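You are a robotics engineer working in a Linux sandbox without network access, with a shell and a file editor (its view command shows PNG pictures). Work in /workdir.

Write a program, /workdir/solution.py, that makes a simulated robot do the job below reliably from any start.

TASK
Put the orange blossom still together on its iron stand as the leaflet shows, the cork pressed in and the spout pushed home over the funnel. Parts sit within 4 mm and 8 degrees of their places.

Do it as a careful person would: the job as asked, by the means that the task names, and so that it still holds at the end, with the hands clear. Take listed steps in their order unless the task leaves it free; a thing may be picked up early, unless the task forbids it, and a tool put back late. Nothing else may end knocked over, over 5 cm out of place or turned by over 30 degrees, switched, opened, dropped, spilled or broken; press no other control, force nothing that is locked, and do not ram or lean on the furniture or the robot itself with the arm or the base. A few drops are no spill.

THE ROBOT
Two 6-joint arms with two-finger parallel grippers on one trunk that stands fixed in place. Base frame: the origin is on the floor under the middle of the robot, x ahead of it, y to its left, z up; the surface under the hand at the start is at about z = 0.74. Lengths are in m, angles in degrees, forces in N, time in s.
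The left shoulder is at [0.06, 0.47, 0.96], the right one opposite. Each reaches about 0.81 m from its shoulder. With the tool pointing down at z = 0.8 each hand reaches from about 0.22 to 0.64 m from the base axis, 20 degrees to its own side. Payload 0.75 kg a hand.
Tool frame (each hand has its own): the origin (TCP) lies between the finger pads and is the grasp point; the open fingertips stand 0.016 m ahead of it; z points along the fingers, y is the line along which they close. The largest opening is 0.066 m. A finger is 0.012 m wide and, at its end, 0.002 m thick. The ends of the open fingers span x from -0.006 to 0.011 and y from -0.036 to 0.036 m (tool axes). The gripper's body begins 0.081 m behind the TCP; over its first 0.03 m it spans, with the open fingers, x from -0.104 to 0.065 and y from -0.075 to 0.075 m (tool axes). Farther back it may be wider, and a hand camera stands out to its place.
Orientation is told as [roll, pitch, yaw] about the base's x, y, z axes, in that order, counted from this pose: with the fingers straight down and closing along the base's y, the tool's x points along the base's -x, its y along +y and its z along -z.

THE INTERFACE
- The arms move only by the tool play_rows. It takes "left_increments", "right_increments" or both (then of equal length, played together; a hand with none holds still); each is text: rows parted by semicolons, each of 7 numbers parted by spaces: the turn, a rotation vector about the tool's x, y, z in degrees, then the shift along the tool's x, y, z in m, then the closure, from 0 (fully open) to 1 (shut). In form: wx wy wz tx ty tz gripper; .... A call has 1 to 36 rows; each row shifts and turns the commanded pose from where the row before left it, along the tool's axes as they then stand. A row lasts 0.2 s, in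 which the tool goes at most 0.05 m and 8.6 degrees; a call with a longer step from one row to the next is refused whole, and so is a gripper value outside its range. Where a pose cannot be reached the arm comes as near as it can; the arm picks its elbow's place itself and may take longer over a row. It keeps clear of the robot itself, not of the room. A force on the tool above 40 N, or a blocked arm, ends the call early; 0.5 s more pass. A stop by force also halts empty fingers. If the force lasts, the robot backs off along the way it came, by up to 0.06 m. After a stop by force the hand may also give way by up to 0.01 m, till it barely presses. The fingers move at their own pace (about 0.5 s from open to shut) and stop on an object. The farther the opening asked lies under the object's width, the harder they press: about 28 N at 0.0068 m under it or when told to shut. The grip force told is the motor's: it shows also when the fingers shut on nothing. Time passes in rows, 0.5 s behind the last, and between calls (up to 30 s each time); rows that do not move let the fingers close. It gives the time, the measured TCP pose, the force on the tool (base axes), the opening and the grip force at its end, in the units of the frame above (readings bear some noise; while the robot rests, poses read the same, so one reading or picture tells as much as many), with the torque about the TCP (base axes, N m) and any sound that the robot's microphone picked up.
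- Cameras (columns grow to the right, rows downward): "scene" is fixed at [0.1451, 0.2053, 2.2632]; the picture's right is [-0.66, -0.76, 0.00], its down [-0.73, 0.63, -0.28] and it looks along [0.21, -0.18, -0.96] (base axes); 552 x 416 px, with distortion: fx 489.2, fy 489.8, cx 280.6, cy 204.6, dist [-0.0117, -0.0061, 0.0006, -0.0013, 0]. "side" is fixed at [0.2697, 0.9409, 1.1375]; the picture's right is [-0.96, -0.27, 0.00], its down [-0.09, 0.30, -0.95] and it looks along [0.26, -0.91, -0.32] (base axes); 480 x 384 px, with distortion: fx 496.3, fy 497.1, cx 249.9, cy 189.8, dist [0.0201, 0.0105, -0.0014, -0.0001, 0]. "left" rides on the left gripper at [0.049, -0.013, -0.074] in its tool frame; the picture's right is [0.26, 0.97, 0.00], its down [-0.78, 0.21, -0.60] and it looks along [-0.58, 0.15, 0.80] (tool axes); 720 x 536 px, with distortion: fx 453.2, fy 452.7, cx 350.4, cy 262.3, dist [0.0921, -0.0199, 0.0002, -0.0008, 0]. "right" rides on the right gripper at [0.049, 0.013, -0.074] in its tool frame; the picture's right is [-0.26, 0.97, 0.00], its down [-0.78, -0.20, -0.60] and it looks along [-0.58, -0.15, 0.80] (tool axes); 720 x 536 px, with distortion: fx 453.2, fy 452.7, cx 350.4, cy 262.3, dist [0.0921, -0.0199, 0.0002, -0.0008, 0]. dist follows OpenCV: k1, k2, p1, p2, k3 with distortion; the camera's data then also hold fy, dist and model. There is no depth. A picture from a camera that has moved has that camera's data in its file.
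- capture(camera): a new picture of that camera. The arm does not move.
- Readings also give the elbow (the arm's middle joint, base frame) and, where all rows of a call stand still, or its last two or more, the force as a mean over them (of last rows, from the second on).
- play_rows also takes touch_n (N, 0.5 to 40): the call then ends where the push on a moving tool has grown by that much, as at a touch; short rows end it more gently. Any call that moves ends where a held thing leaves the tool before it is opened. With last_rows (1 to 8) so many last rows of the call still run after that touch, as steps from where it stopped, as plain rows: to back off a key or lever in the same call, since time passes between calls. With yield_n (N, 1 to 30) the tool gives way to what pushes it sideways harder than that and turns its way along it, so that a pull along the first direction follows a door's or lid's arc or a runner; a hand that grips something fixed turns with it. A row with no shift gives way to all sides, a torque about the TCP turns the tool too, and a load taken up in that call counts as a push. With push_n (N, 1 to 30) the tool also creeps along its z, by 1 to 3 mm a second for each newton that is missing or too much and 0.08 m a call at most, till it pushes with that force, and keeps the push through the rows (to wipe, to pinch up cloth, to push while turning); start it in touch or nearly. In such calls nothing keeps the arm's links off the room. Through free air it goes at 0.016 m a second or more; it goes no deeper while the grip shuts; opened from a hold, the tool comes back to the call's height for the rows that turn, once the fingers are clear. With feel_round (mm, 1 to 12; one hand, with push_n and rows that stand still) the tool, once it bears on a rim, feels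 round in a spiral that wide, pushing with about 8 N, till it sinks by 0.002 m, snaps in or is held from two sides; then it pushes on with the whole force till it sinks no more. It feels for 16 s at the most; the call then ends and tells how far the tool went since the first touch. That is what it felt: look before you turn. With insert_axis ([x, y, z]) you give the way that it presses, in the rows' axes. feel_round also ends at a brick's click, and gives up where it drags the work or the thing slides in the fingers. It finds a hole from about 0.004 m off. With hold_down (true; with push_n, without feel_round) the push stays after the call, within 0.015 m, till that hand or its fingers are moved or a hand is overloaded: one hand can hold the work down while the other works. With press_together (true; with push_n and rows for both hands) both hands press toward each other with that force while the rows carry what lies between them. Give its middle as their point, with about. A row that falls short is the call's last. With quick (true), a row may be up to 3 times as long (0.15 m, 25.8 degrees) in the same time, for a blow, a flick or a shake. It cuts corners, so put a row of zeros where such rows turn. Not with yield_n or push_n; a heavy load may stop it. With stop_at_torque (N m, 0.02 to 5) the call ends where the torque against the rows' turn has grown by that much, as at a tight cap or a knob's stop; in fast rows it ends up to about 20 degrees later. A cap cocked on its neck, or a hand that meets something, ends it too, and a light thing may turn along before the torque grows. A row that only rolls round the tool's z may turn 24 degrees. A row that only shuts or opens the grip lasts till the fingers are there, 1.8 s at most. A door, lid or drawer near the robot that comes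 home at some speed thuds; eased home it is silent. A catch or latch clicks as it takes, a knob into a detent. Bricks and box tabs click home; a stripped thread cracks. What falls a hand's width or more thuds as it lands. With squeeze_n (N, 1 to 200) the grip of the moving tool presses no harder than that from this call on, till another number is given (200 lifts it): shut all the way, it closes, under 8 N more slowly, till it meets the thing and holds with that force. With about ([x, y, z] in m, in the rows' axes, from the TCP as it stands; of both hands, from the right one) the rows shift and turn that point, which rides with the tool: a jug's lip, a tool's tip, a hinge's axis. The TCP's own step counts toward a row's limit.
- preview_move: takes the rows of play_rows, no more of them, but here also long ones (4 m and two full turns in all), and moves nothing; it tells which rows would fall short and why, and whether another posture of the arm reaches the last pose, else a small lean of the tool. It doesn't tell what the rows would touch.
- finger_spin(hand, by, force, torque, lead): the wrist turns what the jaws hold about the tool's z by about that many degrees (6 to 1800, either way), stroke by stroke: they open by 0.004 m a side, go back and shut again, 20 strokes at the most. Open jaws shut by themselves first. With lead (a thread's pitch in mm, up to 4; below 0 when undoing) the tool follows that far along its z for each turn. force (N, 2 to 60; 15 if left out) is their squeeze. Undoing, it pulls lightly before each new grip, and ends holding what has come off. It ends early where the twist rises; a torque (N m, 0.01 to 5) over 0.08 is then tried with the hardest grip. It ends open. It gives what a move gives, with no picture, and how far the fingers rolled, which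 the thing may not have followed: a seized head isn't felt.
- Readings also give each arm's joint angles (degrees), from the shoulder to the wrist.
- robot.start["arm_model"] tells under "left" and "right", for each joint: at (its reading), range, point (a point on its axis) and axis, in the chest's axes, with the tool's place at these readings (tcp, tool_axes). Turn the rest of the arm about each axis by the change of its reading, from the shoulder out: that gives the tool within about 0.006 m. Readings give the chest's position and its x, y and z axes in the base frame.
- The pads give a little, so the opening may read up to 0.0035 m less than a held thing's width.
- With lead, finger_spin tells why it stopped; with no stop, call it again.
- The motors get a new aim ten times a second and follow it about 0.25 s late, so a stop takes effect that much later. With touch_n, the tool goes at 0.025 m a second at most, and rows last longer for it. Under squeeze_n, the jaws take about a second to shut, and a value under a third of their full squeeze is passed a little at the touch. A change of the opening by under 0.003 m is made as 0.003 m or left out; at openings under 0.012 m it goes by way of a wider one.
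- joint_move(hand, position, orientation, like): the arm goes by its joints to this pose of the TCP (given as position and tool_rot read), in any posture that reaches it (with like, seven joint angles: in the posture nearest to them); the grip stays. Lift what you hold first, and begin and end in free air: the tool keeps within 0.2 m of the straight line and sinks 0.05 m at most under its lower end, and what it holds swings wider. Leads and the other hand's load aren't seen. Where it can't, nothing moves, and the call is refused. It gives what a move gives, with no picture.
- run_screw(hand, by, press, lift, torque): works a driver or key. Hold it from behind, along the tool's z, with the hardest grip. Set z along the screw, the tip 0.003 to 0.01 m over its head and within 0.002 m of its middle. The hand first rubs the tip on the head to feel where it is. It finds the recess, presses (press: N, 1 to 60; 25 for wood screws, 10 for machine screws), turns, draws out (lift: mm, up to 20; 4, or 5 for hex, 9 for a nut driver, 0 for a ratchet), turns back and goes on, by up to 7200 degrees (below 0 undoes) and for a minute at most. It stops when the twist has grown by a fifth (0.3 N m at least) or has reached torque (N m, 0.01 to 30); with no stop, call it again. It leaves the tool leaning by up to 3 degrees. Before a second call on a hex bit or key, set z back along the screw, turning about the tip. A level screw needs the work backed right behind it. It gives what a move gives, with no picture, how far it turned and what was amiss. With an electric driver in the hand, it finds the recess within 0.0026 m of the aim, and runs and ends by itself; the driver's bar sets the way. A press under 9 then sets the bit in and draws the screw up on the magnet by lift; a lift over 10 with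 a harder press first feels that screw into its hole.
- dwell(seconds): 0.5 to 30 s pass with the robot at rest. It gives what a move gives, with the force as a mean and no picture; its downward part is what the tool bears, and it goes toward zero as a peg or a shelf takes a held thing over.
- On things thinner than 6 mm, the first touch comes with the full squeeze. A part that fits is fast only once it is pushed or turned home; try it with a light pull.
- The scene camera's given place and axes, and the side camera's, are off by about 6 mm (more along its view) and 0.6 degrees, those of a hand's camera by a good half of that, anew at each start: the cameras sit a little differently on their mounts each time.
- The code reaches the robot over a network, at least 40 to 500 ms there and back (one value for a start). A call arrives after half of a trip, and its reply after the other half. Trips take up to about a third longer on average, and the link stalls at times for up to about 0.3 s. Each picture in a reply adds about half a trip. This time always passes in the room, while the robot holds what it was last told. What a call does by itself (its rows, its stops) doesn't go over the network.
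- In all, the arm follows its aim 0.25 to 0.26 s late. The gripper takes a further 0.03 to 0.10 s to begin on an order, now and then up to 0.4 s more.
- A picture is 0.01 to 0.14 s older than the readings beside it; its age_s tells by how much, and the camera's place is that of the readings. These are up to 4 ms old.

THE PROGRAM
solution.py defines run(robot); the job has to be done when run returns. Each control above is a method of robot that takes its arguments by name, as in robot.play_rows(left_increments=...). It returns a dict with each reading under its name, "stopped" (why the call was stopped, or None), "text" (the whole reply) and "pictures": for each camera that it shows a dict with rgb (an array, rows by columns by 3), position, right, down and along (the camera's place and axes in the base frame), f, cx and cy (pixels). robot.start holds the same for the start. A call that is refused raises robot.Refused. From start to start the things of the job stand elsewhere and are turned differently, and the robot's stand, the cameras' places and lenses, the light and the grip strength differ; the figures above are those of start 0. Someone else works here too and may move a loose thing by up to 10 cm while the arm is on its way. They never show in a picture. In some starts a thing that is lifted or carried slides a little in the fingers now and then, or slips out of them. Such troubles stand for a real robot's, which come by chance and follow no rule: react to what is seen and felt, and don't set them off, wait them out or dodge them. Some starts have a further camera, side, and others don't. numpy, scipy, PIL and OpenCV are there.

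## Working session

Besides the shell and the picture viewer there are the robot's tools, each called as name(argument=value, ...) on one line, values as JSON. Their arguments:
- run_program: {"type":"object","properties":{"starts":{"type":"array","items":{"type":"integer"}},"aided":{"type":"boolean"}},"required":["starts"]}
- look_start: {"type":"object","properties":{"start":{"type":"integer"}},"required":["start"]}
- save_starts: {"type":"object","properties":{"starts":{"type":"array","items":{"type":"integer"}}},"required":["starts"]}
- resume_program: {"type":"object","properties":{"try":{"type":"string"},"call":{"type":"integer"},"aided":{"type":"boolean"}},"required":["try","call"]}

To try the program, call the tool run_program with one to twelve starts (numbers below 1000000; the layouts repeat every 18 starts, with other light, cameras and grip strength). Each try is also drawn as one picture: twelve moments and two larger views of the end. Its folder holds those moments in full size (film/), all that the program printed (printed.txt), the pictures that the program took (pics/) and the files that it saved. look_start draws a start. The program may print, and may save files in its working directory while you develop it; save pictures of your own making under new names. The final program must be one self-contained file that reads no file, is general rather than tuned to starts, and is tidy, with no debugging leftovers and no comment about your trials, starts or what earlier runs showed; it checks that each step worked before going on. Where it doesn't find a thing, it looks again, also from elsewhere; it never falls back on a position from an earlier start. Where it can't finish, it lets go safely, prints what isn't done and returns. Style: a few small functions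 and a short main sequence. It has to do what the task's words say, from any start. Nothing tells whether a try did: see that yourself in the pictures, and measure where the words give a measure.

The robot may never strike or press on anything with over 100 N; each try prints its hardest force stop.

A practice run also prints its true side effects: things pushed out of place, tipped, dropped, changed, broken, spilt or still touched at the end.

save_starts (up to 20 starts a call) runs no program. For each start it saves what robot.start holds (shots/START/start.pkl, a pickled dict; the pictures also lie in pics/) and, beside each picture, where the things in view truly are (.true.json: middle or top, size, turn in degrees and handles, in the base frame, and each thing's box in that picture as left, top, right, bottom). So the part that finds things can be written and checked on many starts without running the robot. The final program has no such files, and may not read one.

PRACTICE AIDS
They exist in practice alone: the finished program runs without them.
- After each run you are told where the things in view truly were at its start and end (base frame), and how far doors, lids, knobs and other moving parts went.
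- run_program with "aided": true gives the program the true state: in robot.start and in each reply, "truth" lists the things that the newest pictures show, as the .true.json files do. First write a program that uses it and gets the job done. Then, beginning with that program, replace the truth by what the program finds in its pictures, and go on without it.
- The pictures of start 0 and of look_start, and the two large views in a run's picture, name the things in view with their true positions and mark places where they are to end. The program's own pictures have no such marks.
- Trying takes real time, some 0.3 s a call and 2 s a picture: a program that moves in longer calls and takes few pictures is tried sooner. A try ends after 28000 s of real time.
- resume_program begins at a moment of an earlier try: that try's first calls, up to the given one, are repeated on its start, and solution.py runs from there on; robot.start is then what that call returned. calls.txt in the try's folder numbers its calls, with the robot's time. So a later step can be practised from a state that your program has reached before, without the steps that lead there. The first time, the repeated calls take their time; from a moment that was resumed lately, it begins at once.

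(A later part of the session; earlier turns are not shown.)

```bash
cd /workdir && cat src/a_head.py src/b_shape.py src/c0_kin.py src/c1_parts.py
```

```text
"""Puts the orange blossom still together on its iron stand, in the leaflet's order."""
import itertools
from collections import namedtuple

import cv2
import numpy as np
from scipy.spatial import ConvexHull, cKDTree
from scipy.spatial.distance import cdist
from scipy.spatial.transform import Rotation

TABLE = 0.74
UP = np.array([0.0, 0.0, 1.0])


class Trouble(Exception):
    """A step did not go as it should."""


# ---------------------------------------------------------------- poses (4 x 4 matrices; m, degrees)

def unit(v):
    v = np.asarray(v, float)
    return v / (np.linalg.norm(v, axis=-1, keepdims=True) + 1e-12)


def norm(v):
    return float(np.linalg.norm(v))


def wrap(degrees):
    return (degrees + 180) % 360 - 180


def pose(p=(0, 0, 0), R=np.eye(3)):
    """A pose, or an array of them."""
    T = np.zeros(np.broadcast_shapes(np.shape(p)[:-1], R.shape[:-2]) + (4, 4))
    T[..., :3, :3], T[..., :3, 3], T[..., 3, 3] = R, p, 1
    return T


def turn(axis, degrees):
    """The pose that turns about the x, y or z axis (0, 1, 2)."""
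    c, s = np.cos(np.radians(degrees)), np.sin(np.radians(degrees))
    i, j = (axis + 1) % 3, (axis + 2) % 3
    T = pose(np.zeros(np.shape(degrees) + (3,)))
    T[..., i, i], T[..., i, j], T[..., j, i], T[..., j, j] = c, -s, s, c
    return T


def inv(T):
    return np.linalg.inv(T)


def apply(T, points):
    points = np.asarray(points, float)
    return points @ np.swapaxes(T[..., :3, :3], -1, -2) + (T[..., None, :3, 3] if T.ndim > 2 else T[:3, 3])


def shifted(T, by):
    return pose(T[..., :3, 3] + by, T[..., :3, :3])


def nudged(T, step):
    """T shifted by step[:3] and turned about its own origin by the rotation vector step[3:]."""
    return pose(T[:3, 3] + step[:3], cv2.Rodrigues(np.asarray(step[3:], float))[0] @ T[:3, :3])


def change(A, B):
    """The step that nudges pose A into pose B."""
    return np.r_[B[:3, 3] - A[:3, 3], Rotation.from_matrix(B[:3, :3] @ A[:3, :3].T).as_rotvec()]


def heading(v):
    return float(np.degrees(np.arctan2(v[1], v[0])))


def level(degrees):
    return turn(2, degrees)[:3, 0]


def angle(a, b):
    return float(np.degrees(np.arccos(np.clip(unit(a) @ unit(b), -1, 1))))


def between(A, B, shares):
    """Poses on the straight way from A to B."""
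    steps = np.outer(shares, change(A, B))
    return pose(A[:3, 3] + steps[:, :3], Rotation.from_rotvec(steps[:, 3:]).as_matrix() @ A[:3, :3])


def pointing(azimuth, tilt, spin=0):
    """A tool that leans from straight down towards the azimuth, its camera on the lower side unless spun."""
    return turn(2, azimuth) @ turn(1, 180 - np.asarray(tilt, float)) @ turn(2, spin)


def grid(*values):
    """All combinations of the values, as one array for each."""
    return [g.ravel() for g in np.meshgrid(*values, indexing="ij")]


def distinct(*columns):
    """The numbers of the rows that don't repeat an earlier one."""
    return np.sort(np.unique(np.c_[*columns], axis=0, return_index=True)[1])


def mm(x, y, z):
    return pose(np.stack(np.broadcast_arrays(x, y, z), -1) / 1000)


def frame(z, x=(1, 0, 0), p=(0, 0, 0)):
    """A pose with the given z axis, its x axis as near to x as can be."""
    z = unit(z)
    y = np.cross(z, x)
    y = unit(y if norm(y) > 1e-6 else np.cross(z, (0, 1, 0)))
    return pose(p, np.c_[np.cross(y, z), y, z])


# ---------------------------------------------------------------- shapes

BACKGROUND, COPPER, BRASS, CORK, WOOD, IRON, TIN, GLASS, HAND, UNKNOWN = range(10)
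# How each material differs from the table in redness, warmth and darkness: just across its outline, and all over.
LOOKS = np.array([[0, 0, 0], [.28, .46, 0], [.14, .44, 0], [.15, .31, 0], [.21, .28, .15],
                  [.04, .08, .6], [.05, .1, 0], [-.03, -.05, .03], [.03, .06, .65], [0, 0, 0]])
FILLS = np.array([[0, 0, .03], [.34, .66, .45], [.2, .57, .3], [.16, .35, .1], [.23, .34, .4],
                  [.12, .29, .8], [.06, .12, .08], [-.08, -.09, .2]])
Lathe = namedtuple("Lathe", "profile stuff at")
Prism = namedtuple("Prism", "bottom top stuff")


def lathe(profile, stuff, at=(0, 0, 0), axis=(0, 0, 1)):
    """A turned piece; its profile (radius, height in mm) runs outward, up and back in."""
    return Lathe(np.array(profile, float) / 1000, stuff, frame(axis, p=np.array(at) / 1000))


def band(radius, height, thick):
    ring = [(radius - 1, height - thick / 2), (radius + .3, height - thick / 2), (radius + .3, height + thick / 2),
            (radius - 1, height + thick / 2)]
    return lathe(ring, BRASS)


def pipe(points, radius, stuff):
    """A bent tube through the points (mm)."""
    points = np.array(points, float)
    return [lathe([(radius, -.3), (radius, norm(b - a) + .3)], stuff, a, b - a) for a, b in zip(points, points[1:])]


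def prism(outline, low, high, stuff):
    """A convex slab over an anticlockwise outline (mm)."""
    bottom, top = (np.c_[outline, np.full(len(outline), z)] / 1000 for z in (low, high))
    return Prism(bottom, top, stuff)


def rounded(corners, radius):
    """The outline that runs round anticlockwise corners at a distance."""
    corners = np.array(corners, float)
    outward = [heading(b - a) - 90 for a, b in zip(np.roll(corners, 1, 0), corners)]
    return np.array([c + radius * level(t)[:2] for c, a, b in zip(corners, outward, np.roll(outward, -1))
                     for t in np.linspace(a, a + (b - a) % 360, 5)])


def thinned(points, apart):
    return points[np.unique(np.round(points / apart), axis=0, return_index=True)[1]]


def skin(piece):
    """Points all over a turned piece."""
    line = np.vstack([np.linspace(a, b, 2 + int(norm(b - a) / 0.005)) for a, b in zip(piece.profile, piece.profile[1:])])
    phi, i = grid(np.linspace(0, 2 * np.pi, 120), range(len(line)))
    return apply(piece.at, np.c_[line[i, 0] * np.cos(phi), line[i, 0] * np.sin(phi), line[i, 1]])


class Shape:
    """Turned pieces and convex slabs, which can be hit by rays and tell where their edges show."""

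    def __init__(self, *pieces):
        self.lathes = [p for p in pieces if isinstance(p, Lathe)]
        self.prisms = [p for p in pieces if isinstance(p, Prism)]
        self.planes = []
        seams = [s for p in self.lathes for s in self._circles(p)] + [s for p in self.prisms for s in self._ridges(p)]
        self.seams = np.vstack(seams)
        self.skin = thinned(np.vstack([self.seams[:, :3], *map(skin, self.lathes)]), 0.003)
        self.middle = (self.seams[:, :3].min(0) + self.seams[:, :3].max(0)) / 2
        self.radius = np.linalg.norm(self.seams[:, :3] - self.middle, axis=1).max() + 0.001

    @staticmethod
    def _seam(points, tangents, before, after, convex):
        """Rows of: point, tangent, the normals on both sides, convex or not, number along the seam."""
        n = len(points)
        return np.c_[points, *(np.broadcast_to(v, (n, 3)) for v in (tangents, before, after)),
                     np.full(n, convex), np.arange(n)]

    def _circles(self, piece):
        steps = unit(np.diff(piece.profile, axis=0))
        for i, (r, z) in enumerate(piece.profile):
            a, b = steps[max(i - 1, 0)], steps[min(i, len(steps) - 1)]
            if r > 1e-4:
                phi = np.linspace(0, 2 * np.pi, int(2000 * np.pi * r), endpoint=False)
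                out = np.c_[np.cos(phi), np.sin(phi), 0 * phi] @ piece.at[:3, :3].T
                axis = piece.at[:3, 2]
                yield self._seam(piece.at[:3, 3] + r * out + z * axis, np.cross(axis, out), a[1] * out - a[0] * axis,
                                 b[1] * out - b[0] * axis, a[0] * b[1] >= a[1] * b[0])

    def _ridges(self, piece):
        bottom, top = piece.bottom, piece.top
        following = np.roll(np.arange(len(top)), -1)
        sides = unit(np.cross(bottom[following] - bottom, top - bottom))
        up = unit(np.cross(top[1] - top[0], top[2] - top[1]))
        normals = np.vstack([sides, up, -up])
        self.planes.append((normals, (normals * np.vstack([bottom, top[0], bottom[0]])).sum(1)))
        for i, j in enumerate(following):
            for a, b, m, n in ((bottom[i], bottom[j], sides[i], -up), (top[i], top[j], sides[i], up),
                               (bottom[j], top[j], sides[i], sides[j])):
                count = max(1, int(1000 * norm(b - a)))
                yield self._seam(a + np.outer((np.arange(count) + .5) / count, b - a), unit(b - a), m, n, True)

    def edges(self, eye, stride):
        """Outlines and creases as seen from eye, stride mm apart: points, tangents and outward directions."""
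        s = self.seams[(self.seams[:, 13] + stride // 2) % stride == 0]
        front = [((eye - s[:, :3]) * s[:, k:k + 3]).sum(1) > 0 for k in (6, 9)]
        crease = (s[:, 6:9] * s[:, 9:12]).sum(1) < 0.6
        s = s[(front[0] != front[1]) & (s[:, 12] > 0) | front[0] & front[1] & crease]
        found = [np.c_[s[:, :6], unit(s[:, 6:9] + s[:, 9:12])]]
        for piece in self.lathes:
            x, y, z = apply(inv(piece.at), eye)
            for a, b in zip(piece.profile, piece.profile[1:]):
                dr, dz = unit(b - a)
                cosine = (dz * a[0] + dr * (z - a[1])) / (dz * np.hypot(x, y) + 1e-12)
                count = round(1000 * norm(b - a) / stride)
                if dz > 0.02 and abs(cosine) < 1 and count:
                    line = a + np.outer((np.arange(count) + .5) / count, b - a)
                    for phi in np.arctan2(y, x) + np.arccos(cosine) * np.array([1, -1]):
                        plane = np.array([piece.at[:3, :2] @ [np.cos(phi), np.sin(phi)], piece.at[:3, 2]])
                        ways = np.r_[[dr, dz] @ plane, [dz, -dr] @ plane]
                        found.append(np.c_[piece.at[:3, 3] + line @ plane, np.tile(ways, (count, 1))])
        return np.vstack(found)

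    def cast(self, eye, rays):
        """How far each unit ray from eye runs till it hits, and the material there."""
        far, stuff = np.full(len(rays), np.inf), np.zeros(len(rays), int)
        offset = self.middle - eye
        near = np.flatnonzero(offset @ offset - np.maximum(rays @ offset, 0) ** 2 < self.radius ** 2)
        if len(near):
            hits = [(self._hit_lathe(p, eye, rays[near]), p.stuff) for p in self.lathes]
            hits += [(self._hit_prism(*planes, eye, rays[near]), p.stuff) for p, planes in zip(self.prisms, self.planes)]
            depths = np.array([h[0] for h in hits])
            far[near] = depths.min(0)
            stuff[near] = np.array([h[1] for h in hits])[depths.argmin(0)]
        return far, stuff

    @staticmethod
    def _hit_lathe(piece, eye, rays):
        o, d = apply(inv(piece.at), eye), (rays @ piece.at[:3, :3]).T[:, :, None]
        (r0, z0), (r1, z1) = piece.profile[:-1].T, piece.profile[1:].T
        z1 = np.where(abs(z1 - z0) < 1e-6, z0 + 1e-6, z1)
        slope = (r1 - r0) / (z1 - z0)
        r, dr = r0 + slope * (o[2] - z0), slope * d[2]
        a, b, c = d[0] ** 2 + d[1] ** 2 - dr ** 2, o[0] * d[0] + o[1] * d[1] - r * dr, o[0] ** 2 + o[1] ** 2 - r ** 2
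        with np.errstate(all="ignore"):
            t = (-b + np.sqrt(b * b - a * c) * np.array([-1, 1])[:, None, None]) / a
            share = (o[2] + t * d[2] - z0) / (z1 - z0)
            return np.where((t > 0.005) & (share >= 0) & (share <= 1), t, np.inf).min((0, 2))

    @staticmethod
    def _hit_prism(normals, offsets, eye, rays):
        rate = rays @ normals.T + 1e-12
        t = (offsets - normals @ eye) / rate
        enter, leave = np.where(rate < 0, t, 0).max(1), np.where(rate > 0, t, np.inf).min(1)
        return np.where(enter < leave, enter, np.inf)



# ---------------------------------------------------------------- the arms' geometry

# Joint by joint: the axis it turns about and the link that follows it.
LINKS = ((2, (0, 0, 0)), (1, (0.06, 0, 0.3)), (1, (0, 0, 0.3)), (2, (0, 0, 0)), (1, (0, 0, 0)), (2, (0, 0, 0.1998)))
UPPER_ARM, FOREARM, WRIST_TO_TCP = (norm(LINKS[i][1]) for i in (1, 2, 5))
BEND = np.degrees(np.arctan2(0.06, 0.3))
# The joint angles that are used: within the ranges, and away from a straight elbow or wrist.
LOWEST, HIGHEST = np.array([-110, -70, 24, -165, 12, -168]), np.array([110, 67, 150, 165, 122, 168])


def shoulder(side):
    return np.array([0.06, 0.47 * side, 0.96])


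def links(side, joints):
    """The poses of the six joints and of the tool. Side is 1 for the left arm and -1 for the right."""
    joints = np.asarray(joints, float)
    T, poses = pose(shoulder(side)), []
    for i, (axis, link) in enumerate(LINKS):
        T = T @ turn(axis, joints[..., i] * (-side if axis == 2 else 1))
        poses.append(T)
        T = T @ pose(link)
    return np.stack([*poses, T], -3)


def joint_slopes(side, joints):
    """How the tool is nudged by a radian of each joint."""
    poses = links(side, joints)
    axes = np.array([T[:3, axis] * (-side if axis == 2 else 1) for T, (axis, _) in zip(poses, LINKS)])
    return np.c_[np.cross(axes, poses[6, :3, 3] - poses[:6, :3, 3]), axes].T


def joints_for(side, tool):
    """The joint angles for tool poses; out of reach, the elbow comes out straight."""
    x, y, z = np.moveaxis(tool[..., :3, 3] - WRIST_TO_TCP * tool[..., :3, 2] - shoulder(side), -1, 0)
    d = np.sqrt(x * x + y * y + z * z)
    swing = np.degrees(np.arctan2(y, x))
    inner = np.arccos(np.clip((UPPER_ARM ** 2 + d * d - FOREARM ** 2) / (2 * UPPER_ARM * d), -1, 1))
    lift = np.degrees(np.arctan2(np.hypot(x, y), z) - inner) - BEND
    elbow = np.degrees(np.arccos(np.clip((d * d - UPPER_ARM ** 2 - FOREARM ** 2) / (2 * UPPER_ARM * FOREARM), -1, 1))) + BEND
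    M = turn(1, -lift - elbow) @ turn(2, -swing) @ tool
    wrist = np.degrees([np.arctan2(M[..., 1, 2], M[..., 0, 2]), np.arccos(np.clip(M[..., 2, 2], -1, 1)),
                        np.arctan2(M[..., 2, 1], -M[..., 2, 0])])
    return np.stack([-side * swing, lift, elbow, -side * wrist[0], wrist[1], -side * wrist[2]], -1)


def finger(side):
    def end(x0, x1, y0, y1, z):
        return np.array([(x0, side * y0, z), (x1, side * y0, z), (x1, side * y1, z), (x0, side * y1, z)])[::side] / 1000
    return Prism(end(-30.3, 25, 8, 37.8, -65), end(-1.2, 8.9, 0, 1.5, 16.1), HAND)


def hand_balls(side, gap):
    """Balls that fill the hand, the fingers' first: rows of x, y, z in the tool's frame, radius and room wanted."""
    balls = [(*(f.top[i] + share * (f.bottom[i] - f.top[i]) + (0, way * gap / 2, 0)), 0.004 * share, 0.003 + 0.012 * share)
             for way in (1, -1) for f in [finger(way)] for i in range(4) for share in (0, .06, .14, .25, .4, .55, .7, .85, 1)]
    body = [(0, y, -96, 23) for y in range(-58, 59, 29)] + [(56, -13 * side, -83, 14), (36, -13 * side, -100, 12)]
    body += [(-82, 0, -97, 28), (-45, 0, -115, 16), (0, 0, -130, 30), (0, 0, -165, 36), (0, 0, -200, 42)]
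    return np.vstack([balls, np.c_[body, np.full(len(body), 20)] / 1000])


FINGER_BALLS = 72
FOREARM_BALLS = np.array([(0, 0, z, 0.036, 0.03) for z in np.arange(0, 0.27, 0.045)])


def camera_mount(side):
    return frame((-0.5774, 0.1528 * side, 0.802), (0.2563 * side, 0.9666, 0), (0.0487, -0.013 * side, -0.0737))


# ---------------------------------------------------------------- the things on the table (mm)

# Grips are tool poses in a part's frame, on a place of the given width. Rests are the ways in which it
# can lie on the table, the usual one first. Its seat is its pose on its support, reached from the entry.
Kind = namedtuple("Kind", "shape rests grips width support seat entry", defaults=[None] * 5)
PAD = mm(3, 0, 8)
SEATS = (-60, 90)
CUP = (-86.2, 0, 80)


def grips(radius, heights, tilts, back=0):
    """Grips all round a part's axis that close along its radius."""
    around, height, tilt, way, spin = grid(range(0, 360, 10), heights, tilts, (90, -90) if radius else (90,), (0, 180))
    ahead = np.sign(radius * way) * (tilt / 26) ** 3   # a leaning finger overlaps a wall behind its tip
    return turn(2, around) @ mm(radius, ahead, height) @ pointing(way, tilt, spin) @ mm(0, 0, -back) @ inv(PAD)


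def sleeve_grips():
    side, roll, tilt, spin = grid((90, -90), (-30, -15, 0, 15, 30), range(-30, 61, 10), (0, 180))
    return mm(24, 0, 0) @ turn(0, side + roll) @ pointing(180, tilt, spin) @ mm(0, 0, -4) @ inv(PAD)


def knob(low, high, top, stuff):
    return lathe([(7, low), (7, high)], stuff), lathe([(0, high), (10.7, high), (10.7, top - 1.5), (9.2, top), (0, top)], BRASS)


def seat_ring(x, outer, inner):
    profile = [(outer + .5, 4.4), (outer, 4.4), (outer, 16.8), (inner, 16.8), (inner - 2.2, 11.8), (inner - 2.2, 4.4), (inner - 2.7, 4.4)]
    return lathe(profile, IRON, (x, 0, 0))


def block(half, height):
    square = half * np.array([(-1, -1), (1, -1), (1, 1), (-1, 1)])
    return Shape(prism(square, 0, height, WOOD), lathe([(8, height), (8, height + .1), (7.9, height + .1), (7.9, height)], WOOD))


UPRIGHT = pose()
STEEP = (20, 30, 40, 50, 60)
KINDS = {
    "stand": Kind(
        Shape(prism(rounded([(-100.5, -33.9), (100.5, -17.5), (100.5, 17.5), (-100.5, 33.9)], 29.5), 0, 4.4, IRON),
              seat_ring(SEATS[0], 56.1, 53.1), seat_ring(SEATS[1], 33.5, 31)),
        [UPRIGHT], np.vstack([mm(x, 0, 0) @ grips(r, [16.5], STEEP) for x, r in zip(SEATS, (54, 32))]), 5),
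    "boiler": Kind(
        Shape(lathe([(0, 0), (47.9, 0), (47.9, 14), (58.4, 25), (68.4, 39.5), (70.5, 54.8), (65.3, 71.5), (56.3, 83.6),
                     (56.1, 100), (52.9, 100), (52.9, 90)], COPPER)),
        [UPRIGHT], grips(54.5, [95], STEEP), 3.2, "stand", mm(SEATS[0], 0, 4.4), mm(0, 0, 12.4)),
    "pan": Kind(
        Shape(lathe([(48.3, 0), (50, 0), (50, 12), (59, 12), (64.7, 22), (64.7, 64.4), (72.7, 65), (72.7, 73), (72, 73), (70.2, 69),
                     (61, 69), (61, 16), (48.2, 16), (48.2, 0), (48.3, 0)], COPPER), band(64.7, 45.9, 2.5)),
        [UPRIGHT], grips(66.8, [66], STEEP), 11.7, "boiler", mm(0, 0, 88), mm(0, 0, 12)),
    "sieve": Kind(
        Shape(lathe([(0, 0), (55.4, 0), (55.4, 3.4), (0, 3.4)], TIN), *knob(3.4, 16.7, 31, BRASS)),
        [UPRIGHT], grips(0, [26], (0, 10, 20, 25, 30, 35)), 21.4, "pan", mm(0, 0, 16), mm(0, 0, 57)),
    "ring": Kind(
        Shape(lathe([(61, 0), (68, 0), (68, 10), (60.2, 10), (60.2, 0), (61, 0)], CORK)),
        [UPRIGHT], grips(64.1, [14.5], STEEP), 7.8, "pan", mm(0, 0, 69), mm(0, 0, 4)),
    "cooler": Kind(
        Shape(lathe([(0, 0), (57.1, 0), (58.3, 5.6), (58.3, 16.9), (68.9, 16.9), (68.9, 21.5), (66.1, 24.1), (66.1, 105),
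                     (62.9, 105), (62.9, 30)], COPPER), band(66.1, 50.1, 2),
              lathe([(8.8, 64), (8.8, 70), (4.7, 70), (4.7, 104), (3.7, 106), (0, 106)], BRASS, (0, 0, 31.9), (1, 0, 0)),
              *pipe([(-65, 0, 47), (-80.2, 0, 47), (-84.4, 0, 48.8), (-86.2, 0, 53), (-86.2, 0, 61)], 5.9, BRASS),
              lathe([(5.9, -20), (10.4, -15), (10.4, 0), (7.3, 0), (7.3, -15), (0, -15)], BRASS, CUP)),
        [UPRIGHT], grips(64.5, [96], STEEP), 3.2, "pan", mm(0, 0, 62.1), mm(0, 0, 17)),
    "cork": Kind(
        Shape(lathe([(0, 0), (5.8, 0), (7, 3.5), (7, 11.4), (11, 11.4), (11, 27), (0, 27)], CORK)),
        [mm(0, 0, 27) @ turn(0, 180), mm(0, 0, 11) @ turn(1, 90) @ mm(0, 0, -16)],
        grips(0, [15, 19], (30, 45, 60, 75, 90, 105, 120, 128, 135, 143, 150), 3), 22, "cooler", mm(*CUP) @ mm(0, 0, -11.4), mm(0, 0, 11.4)),
    "lid": Kind(
        Shape(lathe([(0, 0), (58.8, 0), (58.8, 7.1), (68, 7.1), (68, 8.8), (46, 17.4), (20, 22), (0, 24)], COPPER),
              *knob(23, 35.6, 50, COPPER)),
        [UPRIGHT], grips(0, [45], (10, *STEEP)), 21.2, "cooler", mm(0, 0, 98), mm(0, 0, 7)),
    "bottle": Kind(
        Shape(lathe([(0, 0), (26.8, 0), (26.8, 59.8), (21.8, 73.7), (11.4, 83.6), (11.4, 104), (7.8, 104), (7.8, 83.6)], GLASS)),
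        [UPRIGHT, mm(0, 0, 26.8) @ turn(1, 90) @ mm(0, 0, -50)], grips(0, [96], range(10, 81, 10)), 22.8,
        "stand", mm(SEATS[1], 0, 4.4), mm(0, 0, 12.4)),
    "funnel": Kind(
        Shape(lathe([(0, 0), (5.6, 0), (7, 4.1), (7, 12.7), (25.5, 35.7), (25.5, 46), (24.2, 46), (24.2, 37), (4.8, 19.7),
                     (4.8, 1)], TIN)),
        [UPRIGHT, mm(0, 0, 18.8) @ turn(1, 62) @ mm(0, 0, -28)], grips(0, [41], range(10, 81, 10)), 51,
        "bottle", mm(0, 0, 90.3), mm(0, 0, 13.7)),
    "spout": Kind(
        Shape(lathe([(0, 30), (6.5, 30), (6.5, 0), (8.5, 0), (8.5, 36.6), (5, 43)], BRASS, axis=(1, 0, 0)),
              *pipe([(43, 0, 0), (65.4, 0, 0), (70.8, 0, -1.1), (75.5, 0, -4.2), (78.6, 0, -8.8), (79.7, 0, -14.3)], 5, COPPER),
              lathe([(5, 14.3), (5, 27), (0, 27)], COPPER, (79.7, 0, 0), (0, 0, -1))),
        [mm(0, 0, 8.2) @ turn(0, side) @ mm(-43, 0, 5) for side in (90, -90)], sleeve_grips(), 17,
        "cooler", mm(70, 0, 31.9), mm(36, 0, 0)),
    "cork block": Kind(block(22, 18), [UPRIGHT]),
    "funnel block": Kind(block(25, 22), [UPRIGHT]),
}
ORDER = ("boiler", "pan", "sieve", "ring", "cooler", "cork", "lid", "bottle", "funnel", "spout")
BLOCKS = ("cork block", "funnel block")
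OBLONG = ("stand", "spout", *BLOCKS)
```

```bash
cd /workdir && cat src/d_things.py src/e_view.py
```

```text
# ---------------------------------------------------------------- poses that are known only so well

def spread(shift, degrees):
    """Standard deviations of a pose: mm along and degrees about three axes."""
    return np.r_[np.broadcast_to(shift, 3) / 1000, np.radians(np.broadcast_to(degrees, 3))]


class Doubt:
    """The joint covariance of all things' poses, six states for each: a Kalman filter's memory."""

    def __init__(self):
        self.P, self.things = np.zeros((0, 0)), []

    def add(self, thing):
        self.things.append(thing)
        self.P = np.pad(self.P, (0, 6))
        return slice(len(self.P) - 6, len(self.P))

    def correct(self, step):
        for thing in self.things:
            if step[thing.slot].any():
                thing.correct(step[thing.slot])

    def save(self):
        return self.P.copy(), [(thing.parent, thing.local) for thing in self.things]

    def restore(self, saved):
        self.P = saved[0].copy()
        for thing, (parent, local) in zip(self.things, saved[1]):
            thing.parent, thing.local = parent, local


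class Thing:
    """A pose that rides on its parent's, or lies in the room, perhaps with a shape."""

    def __init__(self, doubt, parent=None, local=UPRIGHT, unsure=0, shape=None):
        self.doubt, self.shape, self.slot = doubt, shape, doubt.add(self)
        self.put(parent, local, unsure)

    def put(self, parent, local, unsure):
        self.parent, self.local = parent, local
        self.loosen(unsure, kept=0)

    def loosen(self, unsure, kept=1):
        P = self.doubt.P
        P[self.slot] *= kept
        P[:, self.slot] *= kept
        P[self.slot, self.slot] += np.diag(np.broadcast_to(unsure, 6) ** 2)

    def correct(self, step):
        self.local = nudged(self.local, step)

    @property
    def at(self):
        return self.parent.at @ self.local if self.parent else self.local

    def own_slopes(self):
        return np.kron(np.eye(2), self.parent.at[:3, :3]) if self.parent else np.eye(6)

    def slopes(self):
        """How each state of the filter nudges this pose."""
        J = np.zeros((6, len(self.doubt.P)))
        if self.parent:
            J = self.parent.slopes()
            J[:3] += np.cross(J[3:].T, self.at[:3, 3] - self.parent.at[:3, 3]).T
        J[:, self.slot] = self.own_slopes()
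        return J

    def cast(self, eye, rays):
        at = self.at
        return self.shape.cast(apply(inv(at), eye), rays @ at[:3, :3])


class Joints(Thing):
    """An arm's joints; what is unsure is how far their true angles lie off the readings."""

    def __init__(self, doubt, side):
        self.side, self.read, self.known = side, np.zeros(6), (None, None)
        super().__init__(doubt, Thing(doubt, unsure=spread(3.5, 0.1)), np.zeros(6), np.radians([1, 1, 1, 2.2, 2.2, 2.2]))

    def correct(self, step):
        self.local = self.local + np.degrees(step)

    @property
    def angles(self):
        return self.read + self.local

    def geometry(self):
        angles = self.angles
        if not np.array_equal(angles, self.known[0]):
            self.known = angles, (links(self.side, angles)[6], joint_slopes(self.side, angles))
        return self.known[1]

    @property
    def at(self):
        return self.parent.at @ self.geometry()[0]

    def own_slopes(self):
        return self.geometry()[1]


class Part(Thing):
    """A thing on the table. It is lost while its place is not known."""

    def __init__(self, doubt, name):
        self.name, self.kind, self.lost = name, KINDS[name], True
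        self.round = name not in (*OBLONG, "cooler")
        super().__init__(doubt, shape=self.kind.shape, local=pose((0, 0, -1)))

    def skin(self):
        return apply(self.at, self.shape.skin)

    def middle(self):
        return apply(self.at, self.shape.middle)


class Balls:
    """Rows of x, y, z and radius that can hide things from a camera."""

    def __init__(self, balls):
        self.balls = balls

    def cast(self, eye, rays):
        offset = self.balls[:, :3] - eye
        along = rays @ offset.T
        hit = (along > 0) & ((offset * offset).sum(1) - along * along < self.balls[:, 3] ** 2)
        return np.where(hit, along - self.balls[:, 3], np.inf).min(1), np.full(len(rays), UNKNOWN)


# ---------------------------------------------------------------- fitting shapes to pictures

def tones(rgb):
    """Redness, warmth and darkness of colours."""
    r, g, b = np.moveaxis(rgb, -1, 0)
    y = (r + g) / 2
    return np.stack([(r - g) / (r + g + 20), (y - b) / (y + b + 20), -np.log((r + g + b) / 3 + 12) / 2], -1)


def sample(image, pixels):
    pixels = np.float32(pixels)
    return cv2.remap(image, pixels[..., 0], pixels[..., 1], cv2.INTER_LINEAR, borderMode=cv2.BORDER_REPLICATE)


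class View:
    """A picture without distortion, and the lens that took it."""

    def __init__(self, picture, lens):
        self.lens, self.blurred = lens, {}
        K = np.array([[picture["f"], 0, picture["cx"]], [0, picture.get("fy", picture["f"]), picture["cy"]], [0, 0, 1]])
        distortion, self.size = np.array(picture.get("dist", np.zeros(5)), float), picture["rgb"].shape[1::-1]
        self.K = cv2.getOptimalNewCameraMatrix(K, distortion, self.size, 0)[0]
        maps = cv2.initUndistortRectifyMap(K, distortion, None, self.K, self.size, cv2.CV_32FC1)
        rgb = cv2.remap(np.float32(picture["rgb"]), *maps, cv2.INTER_CUBIC, borderMode=cv2.BORDER_REPLICATE)
        self.rgb = np.maximum(cv2.GaussianBlur(rgb, (0, 0), 0.6), 0)

    @property
    def eye(self):
        return self.lens.at[:3, 3]

    def tones(self, blur):
        if blur not in self.blurred:
            self.blurred[blur] = cv2.GaussianBlur(tones(self.rgb), (0, 0), blur)
        return self.blurred[blur]

    def project(self, points):
        p = apply(inv(self.lens.at), points) @ self.K.T
        return p[..., :2] / np.maximum(p[..., 2:], 1e-3)

    def rays(self, pixels):
        return unit(np.c_[pixels, np.ones(len(pixels))] @ np.linalg.inv(self.K).T) @ self.lens.at[:3, :3].T

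    def inside(self, pixels, margin=8):
        return ((pixels > margin) & (pixels + 1 + margin < self.size)).all(-1)

    def cast(self, things, pixels):
        """Distance and material of the nearest of the things at each pixel."""
        eye, rays = self.eye, self.rays(pixels)
        far, stuff = np.array([thing.cast(eye, rays) for thing in things]).swapaxes(0, 1)
        return far.min(0), np.where(np.isfinite(far.min(0)), stuff[far.argmin(0), np.arange(len(pixels))], BACKGROUND).astype(int)


class Edges:
    """Points on the edges of a thing that a view should show, with the step of tones due at each."""

    def __init__(self, view, thing, others=(), apart=4):
        self.view, self.thing = view, thing
        eye = apply(inv(thing.at), view.eye)
        self.local = thing.shape.edges(eye, max(1, round(1000 * apart * norm(thing.shape.middle - eye) / view.K[0, 0])))
        whole = len(self.local)
        self.local = self.local[view.inside(view.project(self.points()))]
        proud = self.points() + 0.0003 * self.turned(6)
        everything = [thing, *(other for other in others if other is not thing)]
        self.local = self.local[view.cast(everything, view.project(proud))[0] > np.linalg.norm(proud - view.eye, axis=1) - 0.0005]
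        pixels, normals = self.pixels()
        before, after = view.cast(everything, np.vstack([pixels - normals, pixels + normals]))[1].reshape(2, -1)
        usable = (np.maximum(before, after) != BACKGROUND) & (np.maximum(before, after) != UNKNOWN)
        self.local, self.due = self.local[usable], (LOOKS[after] - LOOKS[before])[usable]
        self.weights = np.minimum(np.linalg.norm(self.due, axis=1) + 0.15, 0.6)
        self.length, self.share = apart * len(self.local), len(self.local) / max(whole, 1)

    def turned(self, column):
        return self.local[:, column:column + 3] @ self.thing.at[:3, :3].T

    def points(self):
        return apply(self.thing.at, self.local[:, :3])

    def pixels(self):
        """Where the points fall in the picture, and the edges' normals there."""
        points = self.points()
        pixels = self.view.project(points)
        along = unit(self.view.project(points + 1e-4 * self.turned(3)) - pixels)
        return pixels, np.c_[along[:, 1], -along[:, 0]]

    def merit(self, step):
        """How well steps of tones (points x trials x 3) match those that are due, from 0 to 1."""
        size = np.linalg.norm(self.due, axis=1)[:, None]
        matched = np.clip(np.einsum("nkc,nc->nk", step, unit(self.due)) / (0.6 * size + 1e-6), 0, 1)
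        contrast, known = (step * step).sum(2), np.minimum(size / 0.18, 1)
        return known * matched + (1 - known) * 0.8 * contrast / (contrast + 0.05 ** 2)

    def search(self, reach):
        """For each point, the steps of colour within reach pixels across its edge: where, and how fitting."""
        pixels, normals = self.pixels()
        steps = np.arange(-reach - 2, reach + 3)
        lines = pixels[:, None] + steps[:, None] * normals[:, None]
        along = np.c_[-normals[:, 1], normals[:, 0]][:, None]
        rgb = sum(sample(self.view.rgb, lines + d * along) for d in (-1.5, 0, 1.5)) / 3
        slope = np.linalg.norm(rgb[:, 2:] - rgb[:, :-2], axis=2)
        a, b, c = slope[:, :-2], slope[:, 1:-1], slope[:, 2:]
        offset = steps[2:-2] + np.clip((a - c) / (2 * (a - 2 * b + c) - 1e-6), -.5, .5)
        tone = tones(rgb)
        merit = self.merit(tone[:, 4:] - tone[:, :-4]) * (b >= a) * (b > c) * b / (b + 3)
        return pixels[:, None] + offset[..., None] * normals[:, None], merit

    def pulls(self, places, merit, width):
        """Each point's distance (pixels) to the steps found near it, and the trust in that."""
        pixels, normals = self.pixels()
        gaps = np.einsum("nkc,nc->nk", places - pixels[:, None], normals)
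        weights = merit ** 2 * np.exp(-0.5 * (gaps / width) ** 2)
        total = weights.sum(1)
        return (weights * gaps).sum(1) / (total + 1e-9), total / (total + 0.1)

    def shifts(self, reach, count):
        """The best few shifts (pixels) that lay the points on fitting steps of colour, and their scores."""
        pixels, normals = self.pixels()
        blur = max(1, round(reach / 16))
        line = np.arange(-reach, reach + 1e-6, 1.5 * blur)
        trials = np.c_[*grid(line, line)]
        before, after = (sample(self.view.tones(blur), pixels[:, None] + trials + d * blur * normals[:, None]) for d in (-1.5, 1.5))
        score = np.float32(self.weights @ self.merit(after - before) / self.weights.sum())
        peaks = np.flatnonzero(score >= cv2.dilate(score.reshape(len(line), -1), np.ones((5, 5), np.uint8)).ravel())
        return [(score[i], trials[i]) for i in peaks[np.argsort(-score[peaks])[:count]]]

    def slopes(self):
        """How each state of the filter moves each point across its edge, in pixels."""
        lens, points = self.view.lens, self.points()
        x, y, z = apply(inv(lens.at), points).T
        n = self.pixels()[1] * np.diag(self.view.K)[:2]
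        push = (np.c_[n, -(n[:, 0] * x + n[:, 1] * y) / z] / z[:, None]) @ lens.at[:3, :3].T
        return (np.c_[push, np.cross(self.turned(0), push)] @ self.thing.slopes()
                - np.c_[push, np.cross(points - lens.at[:3, 3], push)] @ lens.slopes())

    def vagueness(self):
        """By how many pixels the points may lie off."""
        J = self.slopes()
        return float(np.sqrt(np.percentile(((J @ self.thing.doubt.P) * J).sum(1), 90)))

    def agreement(self):
        """The share of the edges that the picture bears out."""
        return float(self.weights @ self.pulls(*self.search(3), 1.2)[1] / self.weights.sum()) if self.length else 0.0


def refine(view, thing, others, widest, shift=None):
    """Corrects all poses till the thing's edges lie on those in the picture; gives their agreement."""
    doubt = thing.doubt
    moved, P = np.zeros(len(doubt.P)), doubt.P

    def pull(edges, gaps, weights):
        J = edges.slopes()
        A = (J.T * weights) @ J
        after = np.linalg.solve(np.eye(len(moved)) + doubt.P @ A, doubt.P)
        step = after @ (J.T @ (weights * gaps) + A @ moved) - moved
        doubt.correct(step)
        moved[:] += step
        return (after + after.T) / 2

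    for width in [w for w in (11, 7, 4.5, 3, 1.8, 1.1) if w <= max(widest, 1.8)]:
        edges = Edges(view, thing, others, max(4, 1.5 * width))
        if shift is not None:
            pull(edges, edges.pixels()[1] @ shift, np.full(len(edges.local), 0.02))
            edges, shift = Edges(view, thing, others, max(4, 1.5 * width)), None
        if len(edges.local) < 4:
            return 0.0
        steps = edges.search(int(2 * width + 1))
        for _ in range(3):
            gaps, trust = edges.pulls(*steps, width)
            P = pull(edges, gaps, trust / (width + 0.7) ** 2)
    surprise = moved @ np.linalg.solve(doubt.P + 1e-12 * np.eye(len(moved)), moved)
    doubt.P = P
    return edges.agreement() - 0.004 * max(0, surprise - 25)


def track(view, thing, others):
    """Fits a thing that should be about where it is thought to be; gives the agreement of the best fit."""
    edges, doubt = Edges(view, thing, others, 7), thing.doubt
    if not edges.length:
        return 0.0
    vague = edges.vagueness()
    trials = [(min(2.5 * vague, 11), None)]
    if vague > 4:
        trials += [(7, shift) for _, shift in edges.shifts(min(2.5 * vague, 70), 2)]
    before, fits = doubt.save(), []
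    for widest, shift in trials:
        doubt.restore(before)
        fits.append((refine(view, thing, others, widest, shift), doubt.save()))
    score, after = max(fits, key=lambda fit: fit[0])
    doubt.restore(after if score > FAIR else before)
    return score
```

```bash
cd /workdir && cat src/f_arm.py src/g_bench.py
```

```text
# ---------------------------------------------------------------- the arms

WIDEST = 0.066
PLAY = np.array([0.14, 1.1, 0.5, 0.13, 0.22, 0.18])   # degrees that friction holds each joint off its command
WOBBLE = spread(1.5, 0.4)                             # what the joints' offsets leave unexplained
SLIP = spread((2.5, 0.7, 2.5), (3, 4, 3))             # how far a part may shift between the pads


def read_pose(reply, name):
    R = Rotation.from_euler("xyz", reply[name + "_tool_rot"], degrees=True).as_matrix()
    return pose(reply[name + "_position"], R @ np.diag([-1.0, 1, -1]))


class Arm:
    """An arm with its hand and camera. It is steered in true joint angles, with friction and sag made up for."""

    def __init__(self, doubt, name, side, reply):
        self.name, self.side, self.joints = name, side, Joints(doubt, side)
        self.tool = Thing(doubt, self.joints, unsure=WOBBLE)
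        self.lens = Thing(doubt, self.tool, camera_mount(side), spread(3, 0.3))
        self.fingers = [Thing(doubt, self.tool, shape=Shape(finger(way))) for way in (1, -1)]
        self.pad = Thing(doubt, self.tool, PAD)
        self.aim, self.sag, self.bare_sag, self.slack = read_pose(reply, name), np.zeros(6), np.zeros(6), np.zeros(6)
        self.opening, self.held = WIDEST, None
        self.joints.read = joints_for(side, self.aim)
        self.read(reply)

    def read(self, reply):
        before = self.joints.at
        self.joints.read, self.gap = joints_for(self.side, read_pose(reply, self.name)), reply[self.name + "_finger_gap"]
        self.force = np.array(reply[self.name + "_contact_force"])
        step = change(before, self.joints.at)
        kept = np.exp(-norm(step[:3]) / 0.4 - norm(step[3:]) / 2)
        self.tool.local = nudged(UPRIGHT, kept * change(UPRIGHT, self.tool.local))
        self.tool.loosen(WOBBLE * np.sqrt(1 - kept ** 2), kept)
        for jaw, way in zip(self.fingers, (1, -1)):
            jaw.put(self.tool, pose((0, way * self.gap / 2, 0)), spread((0, 0.2, 0), 0))

    def hold(self, part, grip):
        self.pad.put(self.tool, PAD, SLIP)
        part.put(self.pad, inv(grip @ PAD), 0)
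        self.held, self.bare_sag = part, self.sag

    def holds(self):
        """Whether the fingers stand as far apart as the held part is wide."""
        return self.held is not None and max(0.0015, self.held.kind.width / 1000 - 0.007) < self.gap < WIDEST - 0.003

    @property
    def grip(self):
        """The tool's pose in the frame of the part that it holds."""
        return inv(self.pad.local @ self.held.local)

    def solve(self, tools):
        """The joint angles that put the tool at these poses."""
        return joints_for(self.side, inv(self.joints.parent.at) @ tools @ inv(self.tool.local))

    def leeway(self, angles):
        """By how many degrees the joints keep within their limits."""
        return np.minimum(angles - LOWEST, HIGHEST - angles).min(-1)

    def balls(self, angles, gap, load=None):
        """The balls that fill hand and forearm, then points of a load: their places, radii and the room wanted."""
        poses = self.joints.parent.at @ links(self.side, angles)
        hand = hand_balls(self.side, gap)
        if load is not None:
            hand = np.vstack([hand, np.c_[load, np.zeros(len(load)), np.full(len(load), 0.012)]])
        places = np.concatenate([apply(poses[..., 6, :, :] @ self.tool.local, hand[:, :3]),
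                                 apply(poses[..., 2, :, :], FOREARM_BALLS[:, :3])], -2)
        return places, *np.vstack([hand, FOREARM_BALLS])[:, 3:].T

    def bulk(self):
        """The arm as it stands, without its fingers: rows of x, y, z and radius."""
        places, radii, _ = self.balls(self.joints.angles, self.gap)
        return np.c_[places, radii][FINGER_BALLS:]

    def knuckles(self):
        """The fingers' roots, which hide part of the hand's own view."""
        y = self.gap / 2 + np.arange(0.018, 0.05, 0.007)
        return np.array([(*apply(self.tool.at, (0.017, y, -0.049)), 0.012) for y in (*y, *-y)])

    def lag(self):
        return joints_for(self.side, self.aim) - self.joints.read

    def learn(self, moved):
        """Takes the sag from how far the joints trail their command after a move."""
        lag = self.lag()
        self.sag = self.sag + np.minimum(abs(moved), 1) * (lag - self.sag - PLAY * self.slack)
        self.sag = np.clip(np.clip(self.sag, lag - PLAY, lag + PLAY), -5, 5)

    def commands(self, path):
        """The poses to command for a path of joint angles."""
        commands, self.slack = [], np.clip((self.lag() - self.sag) / PLAY, -1, 1)
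        for before, angles in zip([self.joints.angles, *path], path):
            self.slack = np.clip(self.slack + (angles - before) / 0.15, -1, 1)
            commands.append(angles - self.joints.local + self.sag + PLAY * self.slack)
        return links(self.side, np.array(commands))[:, 6]

    def rows(self, commands):
        rows = []
        for command in commands:
            step = change(UPRIGHT, inv(self.aim) @ command)
            self.aim = command
            rows.append(" ".join(f"{v:.6f}" for v in (*np.degrees(step[3:]), *step[:3], 1 - self.opening / WIDEST)))
        return rows

    def distance(self, tool):
        step = change(self.tool.at, tool)
        return max(norm(step[:3]), 0.15 * norm(step[3:]))

    def line(self, tool, count):
        """Joint angles along the straight way to a pose."""
        path = self.solve(between(self.tool.at, tool, np.arange(1, count + 1) / count))
        if self.leeway(path).min() < min(-3, self.leeway(self.joints.angles) - 1):
            raise Trouble(f"a pose is out of the {self.name} arm's reach")
        return path


def in_short_steps(starts, paths):
    """Paths of poses of equal length, with more poses put in wherever a step of one is too long for a row."""
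    longer = [[] for _ in paths]
    for poses in zip(*paths):
        steps = [change(a, b) for a, b in zip(starts, poses)]
        count = int(max(max(norm(s[:3]) / 0.045, np.degrees(norm(s[3:])) / 8) for s in steps)) + 1
        for path, a, b in zip(longer, starts, poses):
            path.extend(between(a, b, np.arange(1, count + 1) / count))
        starts = poses
    return longer


# ---------------------------------------------------------------- the robot at its table

FAIR = 0.4                                          # the least agreement of edges that counts as a sighting
FAR = 0.70                                          # the leaflet and the wall stand beyond this x
LEVERS = np.radians([0.6, 0.6, 0.45, 0.3, 0.3, 0.3])   # about how far a degree of each joint carries the hand


class Room:
    """What an arm has to keep clear of: the table, the parts on it and perhaps the other arm."""

    def __init__(self, bench, skip=(), arm=None):
        skins = [part.skin() for part in bench.parts.values() if part not in skip]
        self.tree = cKDTree(np.vstack(skins))
        self.floor = TABLE + (0 if bench.surveyed else 0.12)
        self.arm = np.c_[*arm.balls(arm.joints.angles, arm.gap)[:2]][np.r_[:FINGER_BALLS:4, FINGER_BALLS:FINGER_BALLS + 19]] if arm else None

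    def around(self, places, radii):
        """The free distance round each ball."""
        free = np.minimum(self.tree.query(places, distance_upper_bound=0.1)[0], places[..., 2] - self.floor)
        if self.arm is not None:
            gaps = cdist(places.reshape(-1, 3), self.arm[:, :3]) - self.arm[:, 3]
            free = np.minimum(free, gaps.min(1).reshape(free.shape))
        return free - radii


class Bench:
    """The robot, and all that it knows of its arms and the things before it."""

    def __init__(self, robot):
        self.robot, self.doubt, self.surveyed, self.top, self.heard = robot, Doubt(), False, None, None
        self.arms = [Arm(self.doubt, name, side, robot.start) for name, side in (("left", 1), ("right", -1))]
        self.parts = {name: Part(self.doubt, name) for name in KINDS}

    def other(self, arm):
        return self.arms[arm is self.arms[0]]

    def play(self, paths, **options):
        """Runs the arms along paths of joint angles, one row for each."""
        commands = in_short_steps([arm.aim for arm in paths], [arm.commands(path) for arm, path in paths.items()])
        for first in range(0, len(commands[0]), 36):
            rows = {arm.name + "_increments": "; ".join(arm.rows(c[first:first + 36])) for arm, c in zip(paths, commands)}
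            reply = self.robot.play_rows(**rows, **options)
            self.heard = reply.get("heard")
            for arm in self.arms:
                arm.read(reply)
            cut_short = reply["stopped"] or next((key for key in reply if "out of reach" in key), None)
            if cut_short:
                for arm in paths:
                    arm.aim = read_pose(reply, arm.name)
                raise Trouble(f"the arm stopped ({cut_short})")

    def follow(self, paths):
        """Runs the arms along paths and learns how far their joints sag under what they bear."""
        before = {arm: arm.joints.read for arm in paths}
        self.play(paths)
        for arm in paths:
            arm.learn(arm.joints.read - before[arm])

    def move(self, tools, pace=0.004, within=0.001, tries=1):
        """Takes arms straight to their poses, by pace metres a row; further tries make up for what is missing."""
        for _ in range(tries):
            count = int(max(arm.distance(tool) for arm, tool in tools.items()) / pace) + 1
            self.follow({arm: arm.line(tool, count) for arm, tool in tools.items()})
            if all(arm.distance(tool) < within for arm, tool in tools.items()):
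                return

    def relax(self, *arms):
        """Stops the arms from pressing on anything."""
        for arm in arms:
            arm.sag = arm.bare_sag
        self.play({arm: [arm.joints.angles] * 3 for arm in arms})

    def grip(self, arm, opening, **options):
        arm.opening = min(opening, WIDEST)
        self.play({arm: [arm.joints.angles] * 4}, **options)

    def travel(self, arm, tool):
        """Goes to a pose by the shortest way that keeps well clear of everything."""
        start, end = arm.joints.angles, arm.solve(tool)
        room = Room(self, [arm.held], self.other(arm))
        load = None if arm.held is None else apply(inv(arm.grip), thinned(arm.held.shape.skin, 0.02))
        gap = max(arm.gap, arm.opening)
        places, radii, _ = arm.balls(np.array([start, end]), gap, load)
        least, far = min(0.012, room.around(places, radii).min() - 0.003), max(FAR, (places[..., 0] + radii).max())
        best = (np.inf, None)
        for corners in sorted(detours(arm, start, end), key=length):
            if length(corners) >= best[0]:
                break
            places = arm.balls(strung(corners, 0.015), gap, load)[0]
            free = room.around(places, radii).min(1)
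            beyond = np.maximum((places[..., 0] + radii).max(1) - far, 0)
            cost = length(corners) + 4 * np.maximum(0.04 - free, 0).sum() + 4 * beyond.sum()
            if free.min() > least and cost < best[0]:
                best = (cost, corners)
        if best[1] is None:
            raise Trouble(f"the {arm.name} arm has no free way")
        self.follow({arm: strung(best[1], 0.035 if arm.held is None else 0.025, pause=2)})

    def park(self, arm):
        home = pose((0.32, 0.47 * arm.side, 1.1)) @ pointing(0, 10)
        if norm(change(arm.tool.at, home)[:3]) > 0.04:
            self.travel(arm, home)

    def viewpoint(self, arm, point, reach, steepness, shun=()):
        """A tool pose from which the camera sees a point from about that far and steeply, and not from shunned bearings."""
        bearing, slope, far, spin = grid(range(-135, 136, 15), range(10, 81, 10), reach * np.array([.8, 1, 1.25, 1.6, 2]), range(-90, 91, 30))
        sight = arm.lens.local @ frame((0, -0.2, 1))
        sight = frame(sight[:3, 2], p=sight[:3, 3])
        eyes = pose(point) @ pointing(bearing, 90 - slope, spin) @ mm(0, 0, -1000 * far)
        angles = arm.solve(eyes @ inv(sight))
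        cost = abs(slope - steepness) / 25 + 2.5 * abs(np.log(far / reach)) + abs(spin) / 120
        cost += abs((angles - arm.joints.angles) * LEVERS).max(1) / 2 + np.maximum(15 - arm.leeway(angles), 0) / 15
        cost += sum(np.maximum(60 - abs(wrap(bearing - b)), 0) / 25 for b in shun)
        chosen = [i for i in np.argsort(cost) if arm.leeway(angles[i]) > 2][:400]
        room = Room(self, [], self.other(arm))
        places, radii, _ = arm.balls(angles[chosen], WIDEST)
        free = (room.around(places, radii).min(1) > 0.035) & ((places[..., 0] + radii).max(1) < FAR)
        lines = point + unit(eyes[chosen, :3, 3] - point)[:, None] * np.linspace(0.11, 0.8 * reach, 8)[:, None]
        cost = cost[chosen] + np.maximum(0.04 - room.around(lines, 0).min(1), 0) / 0.015
        if not free.any():
            raise Trouble(f"the {arm.name} camera has no free view")
        best = np.array(chosen)[free][cost[free].argmin()]
        return eyes[best] @ inv(sight), bearing[best]

    def watch(self, arm, point, reach=0.24, steepness=30, shun=()):
        """Takes the camera to look at a point; gives the bearing along which it looks."""
        tool, bearing = self.viewpoint(arm, point, reach, steepness, shun)
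        arm.opening = WIDEST
        self.travel(arm, tool)
        return bearing

    def scenery(self, arm):
        """All that may show in the arm's camera."""
        parts = [part for part in self.parts.values() if not part.lost]
        return [*parts, *self.arms[0].fingers, *self.arms[1].fingers, Balls(np.vstack([self.other(arm).bulk(), arm.knuckles()]))]

    def look(self, arm):
        """Takes a picture, fits the known things in it, the plainest first, and looks for lost ones; gives those that it saw."""
        view = View(self.robot.capture(camera=arm.name)["pictures"][arm.name], arm.lens)
        scenery = self.scenery(arm)
        for thing in (*self.parts.values(), self.arms[0].pad, self.arms[1].pad):
            thing.loosen(spread(0.1, (0.05, 0.05, 0)))
        shown = {thing: Edges(view, thing, scenery, 7) for thing in scenery[:-1] if thing not in arm.fingers}
        scores = {thing: track(view, thing, scenery) for thing in sorted(shown, key=lambda t: -shown[t].weights.sum())
                  if shown[thing].length > (70 if shown[thing].share > 0.12 else 250)}
        for thing, score in scores.items():
            if thing.parent is None and score < FAIR and shown[thing].share > 0.5:
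                thing.lost = True
        lost = [part for part in self.parts.values() if part.lost]
        if lost:
            Search(view, self.scenery(arm)).find(lost)
        self.hook(arm, view, scores, shown, lost)
        return [part for part in self.parts.values() if not part.lost and (part in lost or scores.get(part, 0) > FAIR)]

    def hook(self, *a): pass

    def calibrate(self, arm):
        """Finds how the camera sits on the hand, from the open fingers in its picture."""
        view = View(self.robot.capture(camera=arm.name)["pictures"][arm.name], arm.lens)
        jaws = Thing(self.doubt, arm.tool, shape=Shape(*(Prism(*(apply(jaw.local, end) for end in jaw.shape.prisms[0][:2]), HAND)
                                                         for jaw in arm.fingers)))
        return track(view, jaws, [])


def detours(arm, start, end):
    """Ways between two postures, as lists of corners: straight, or raised and drawn in on the way."""
    tools = links(arm.side, np.array([start, end]))[:, 6]
    inward = unit((shoulder(arm.side) - tools[:, :3, 3]) * (1, 1, 0))
    yield [start, end]
    for lift, pull in zip(*grid((0.04, 0.08, 0.13, 0.19, 0.26), (0, 0.07, 0.15))):
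        first, second = np.clip(joints_for(arm.side, shifted(tools, lift * UP + pull * inward)), LOWEST, HIGHEST)
        yield from ([start, first, end], [start, second, end], [start, first, second, end])


def length(corners):
    return abs(np.diff(corners, axis=0) * LEVERS).max(1).sum()


def strung(corners, pace, pause=0):
    """Postures along the corners, pace metres apart, pausing at each."""
    legs = [np.linspace(a, b, 2 + int(length([a, b]) / pace))[1:] for a, b in zip(corners, corners[1:])]
    return np.vstack([np.vstack([leg, *[leg[-1]] * pause]) for leg in legs])
```

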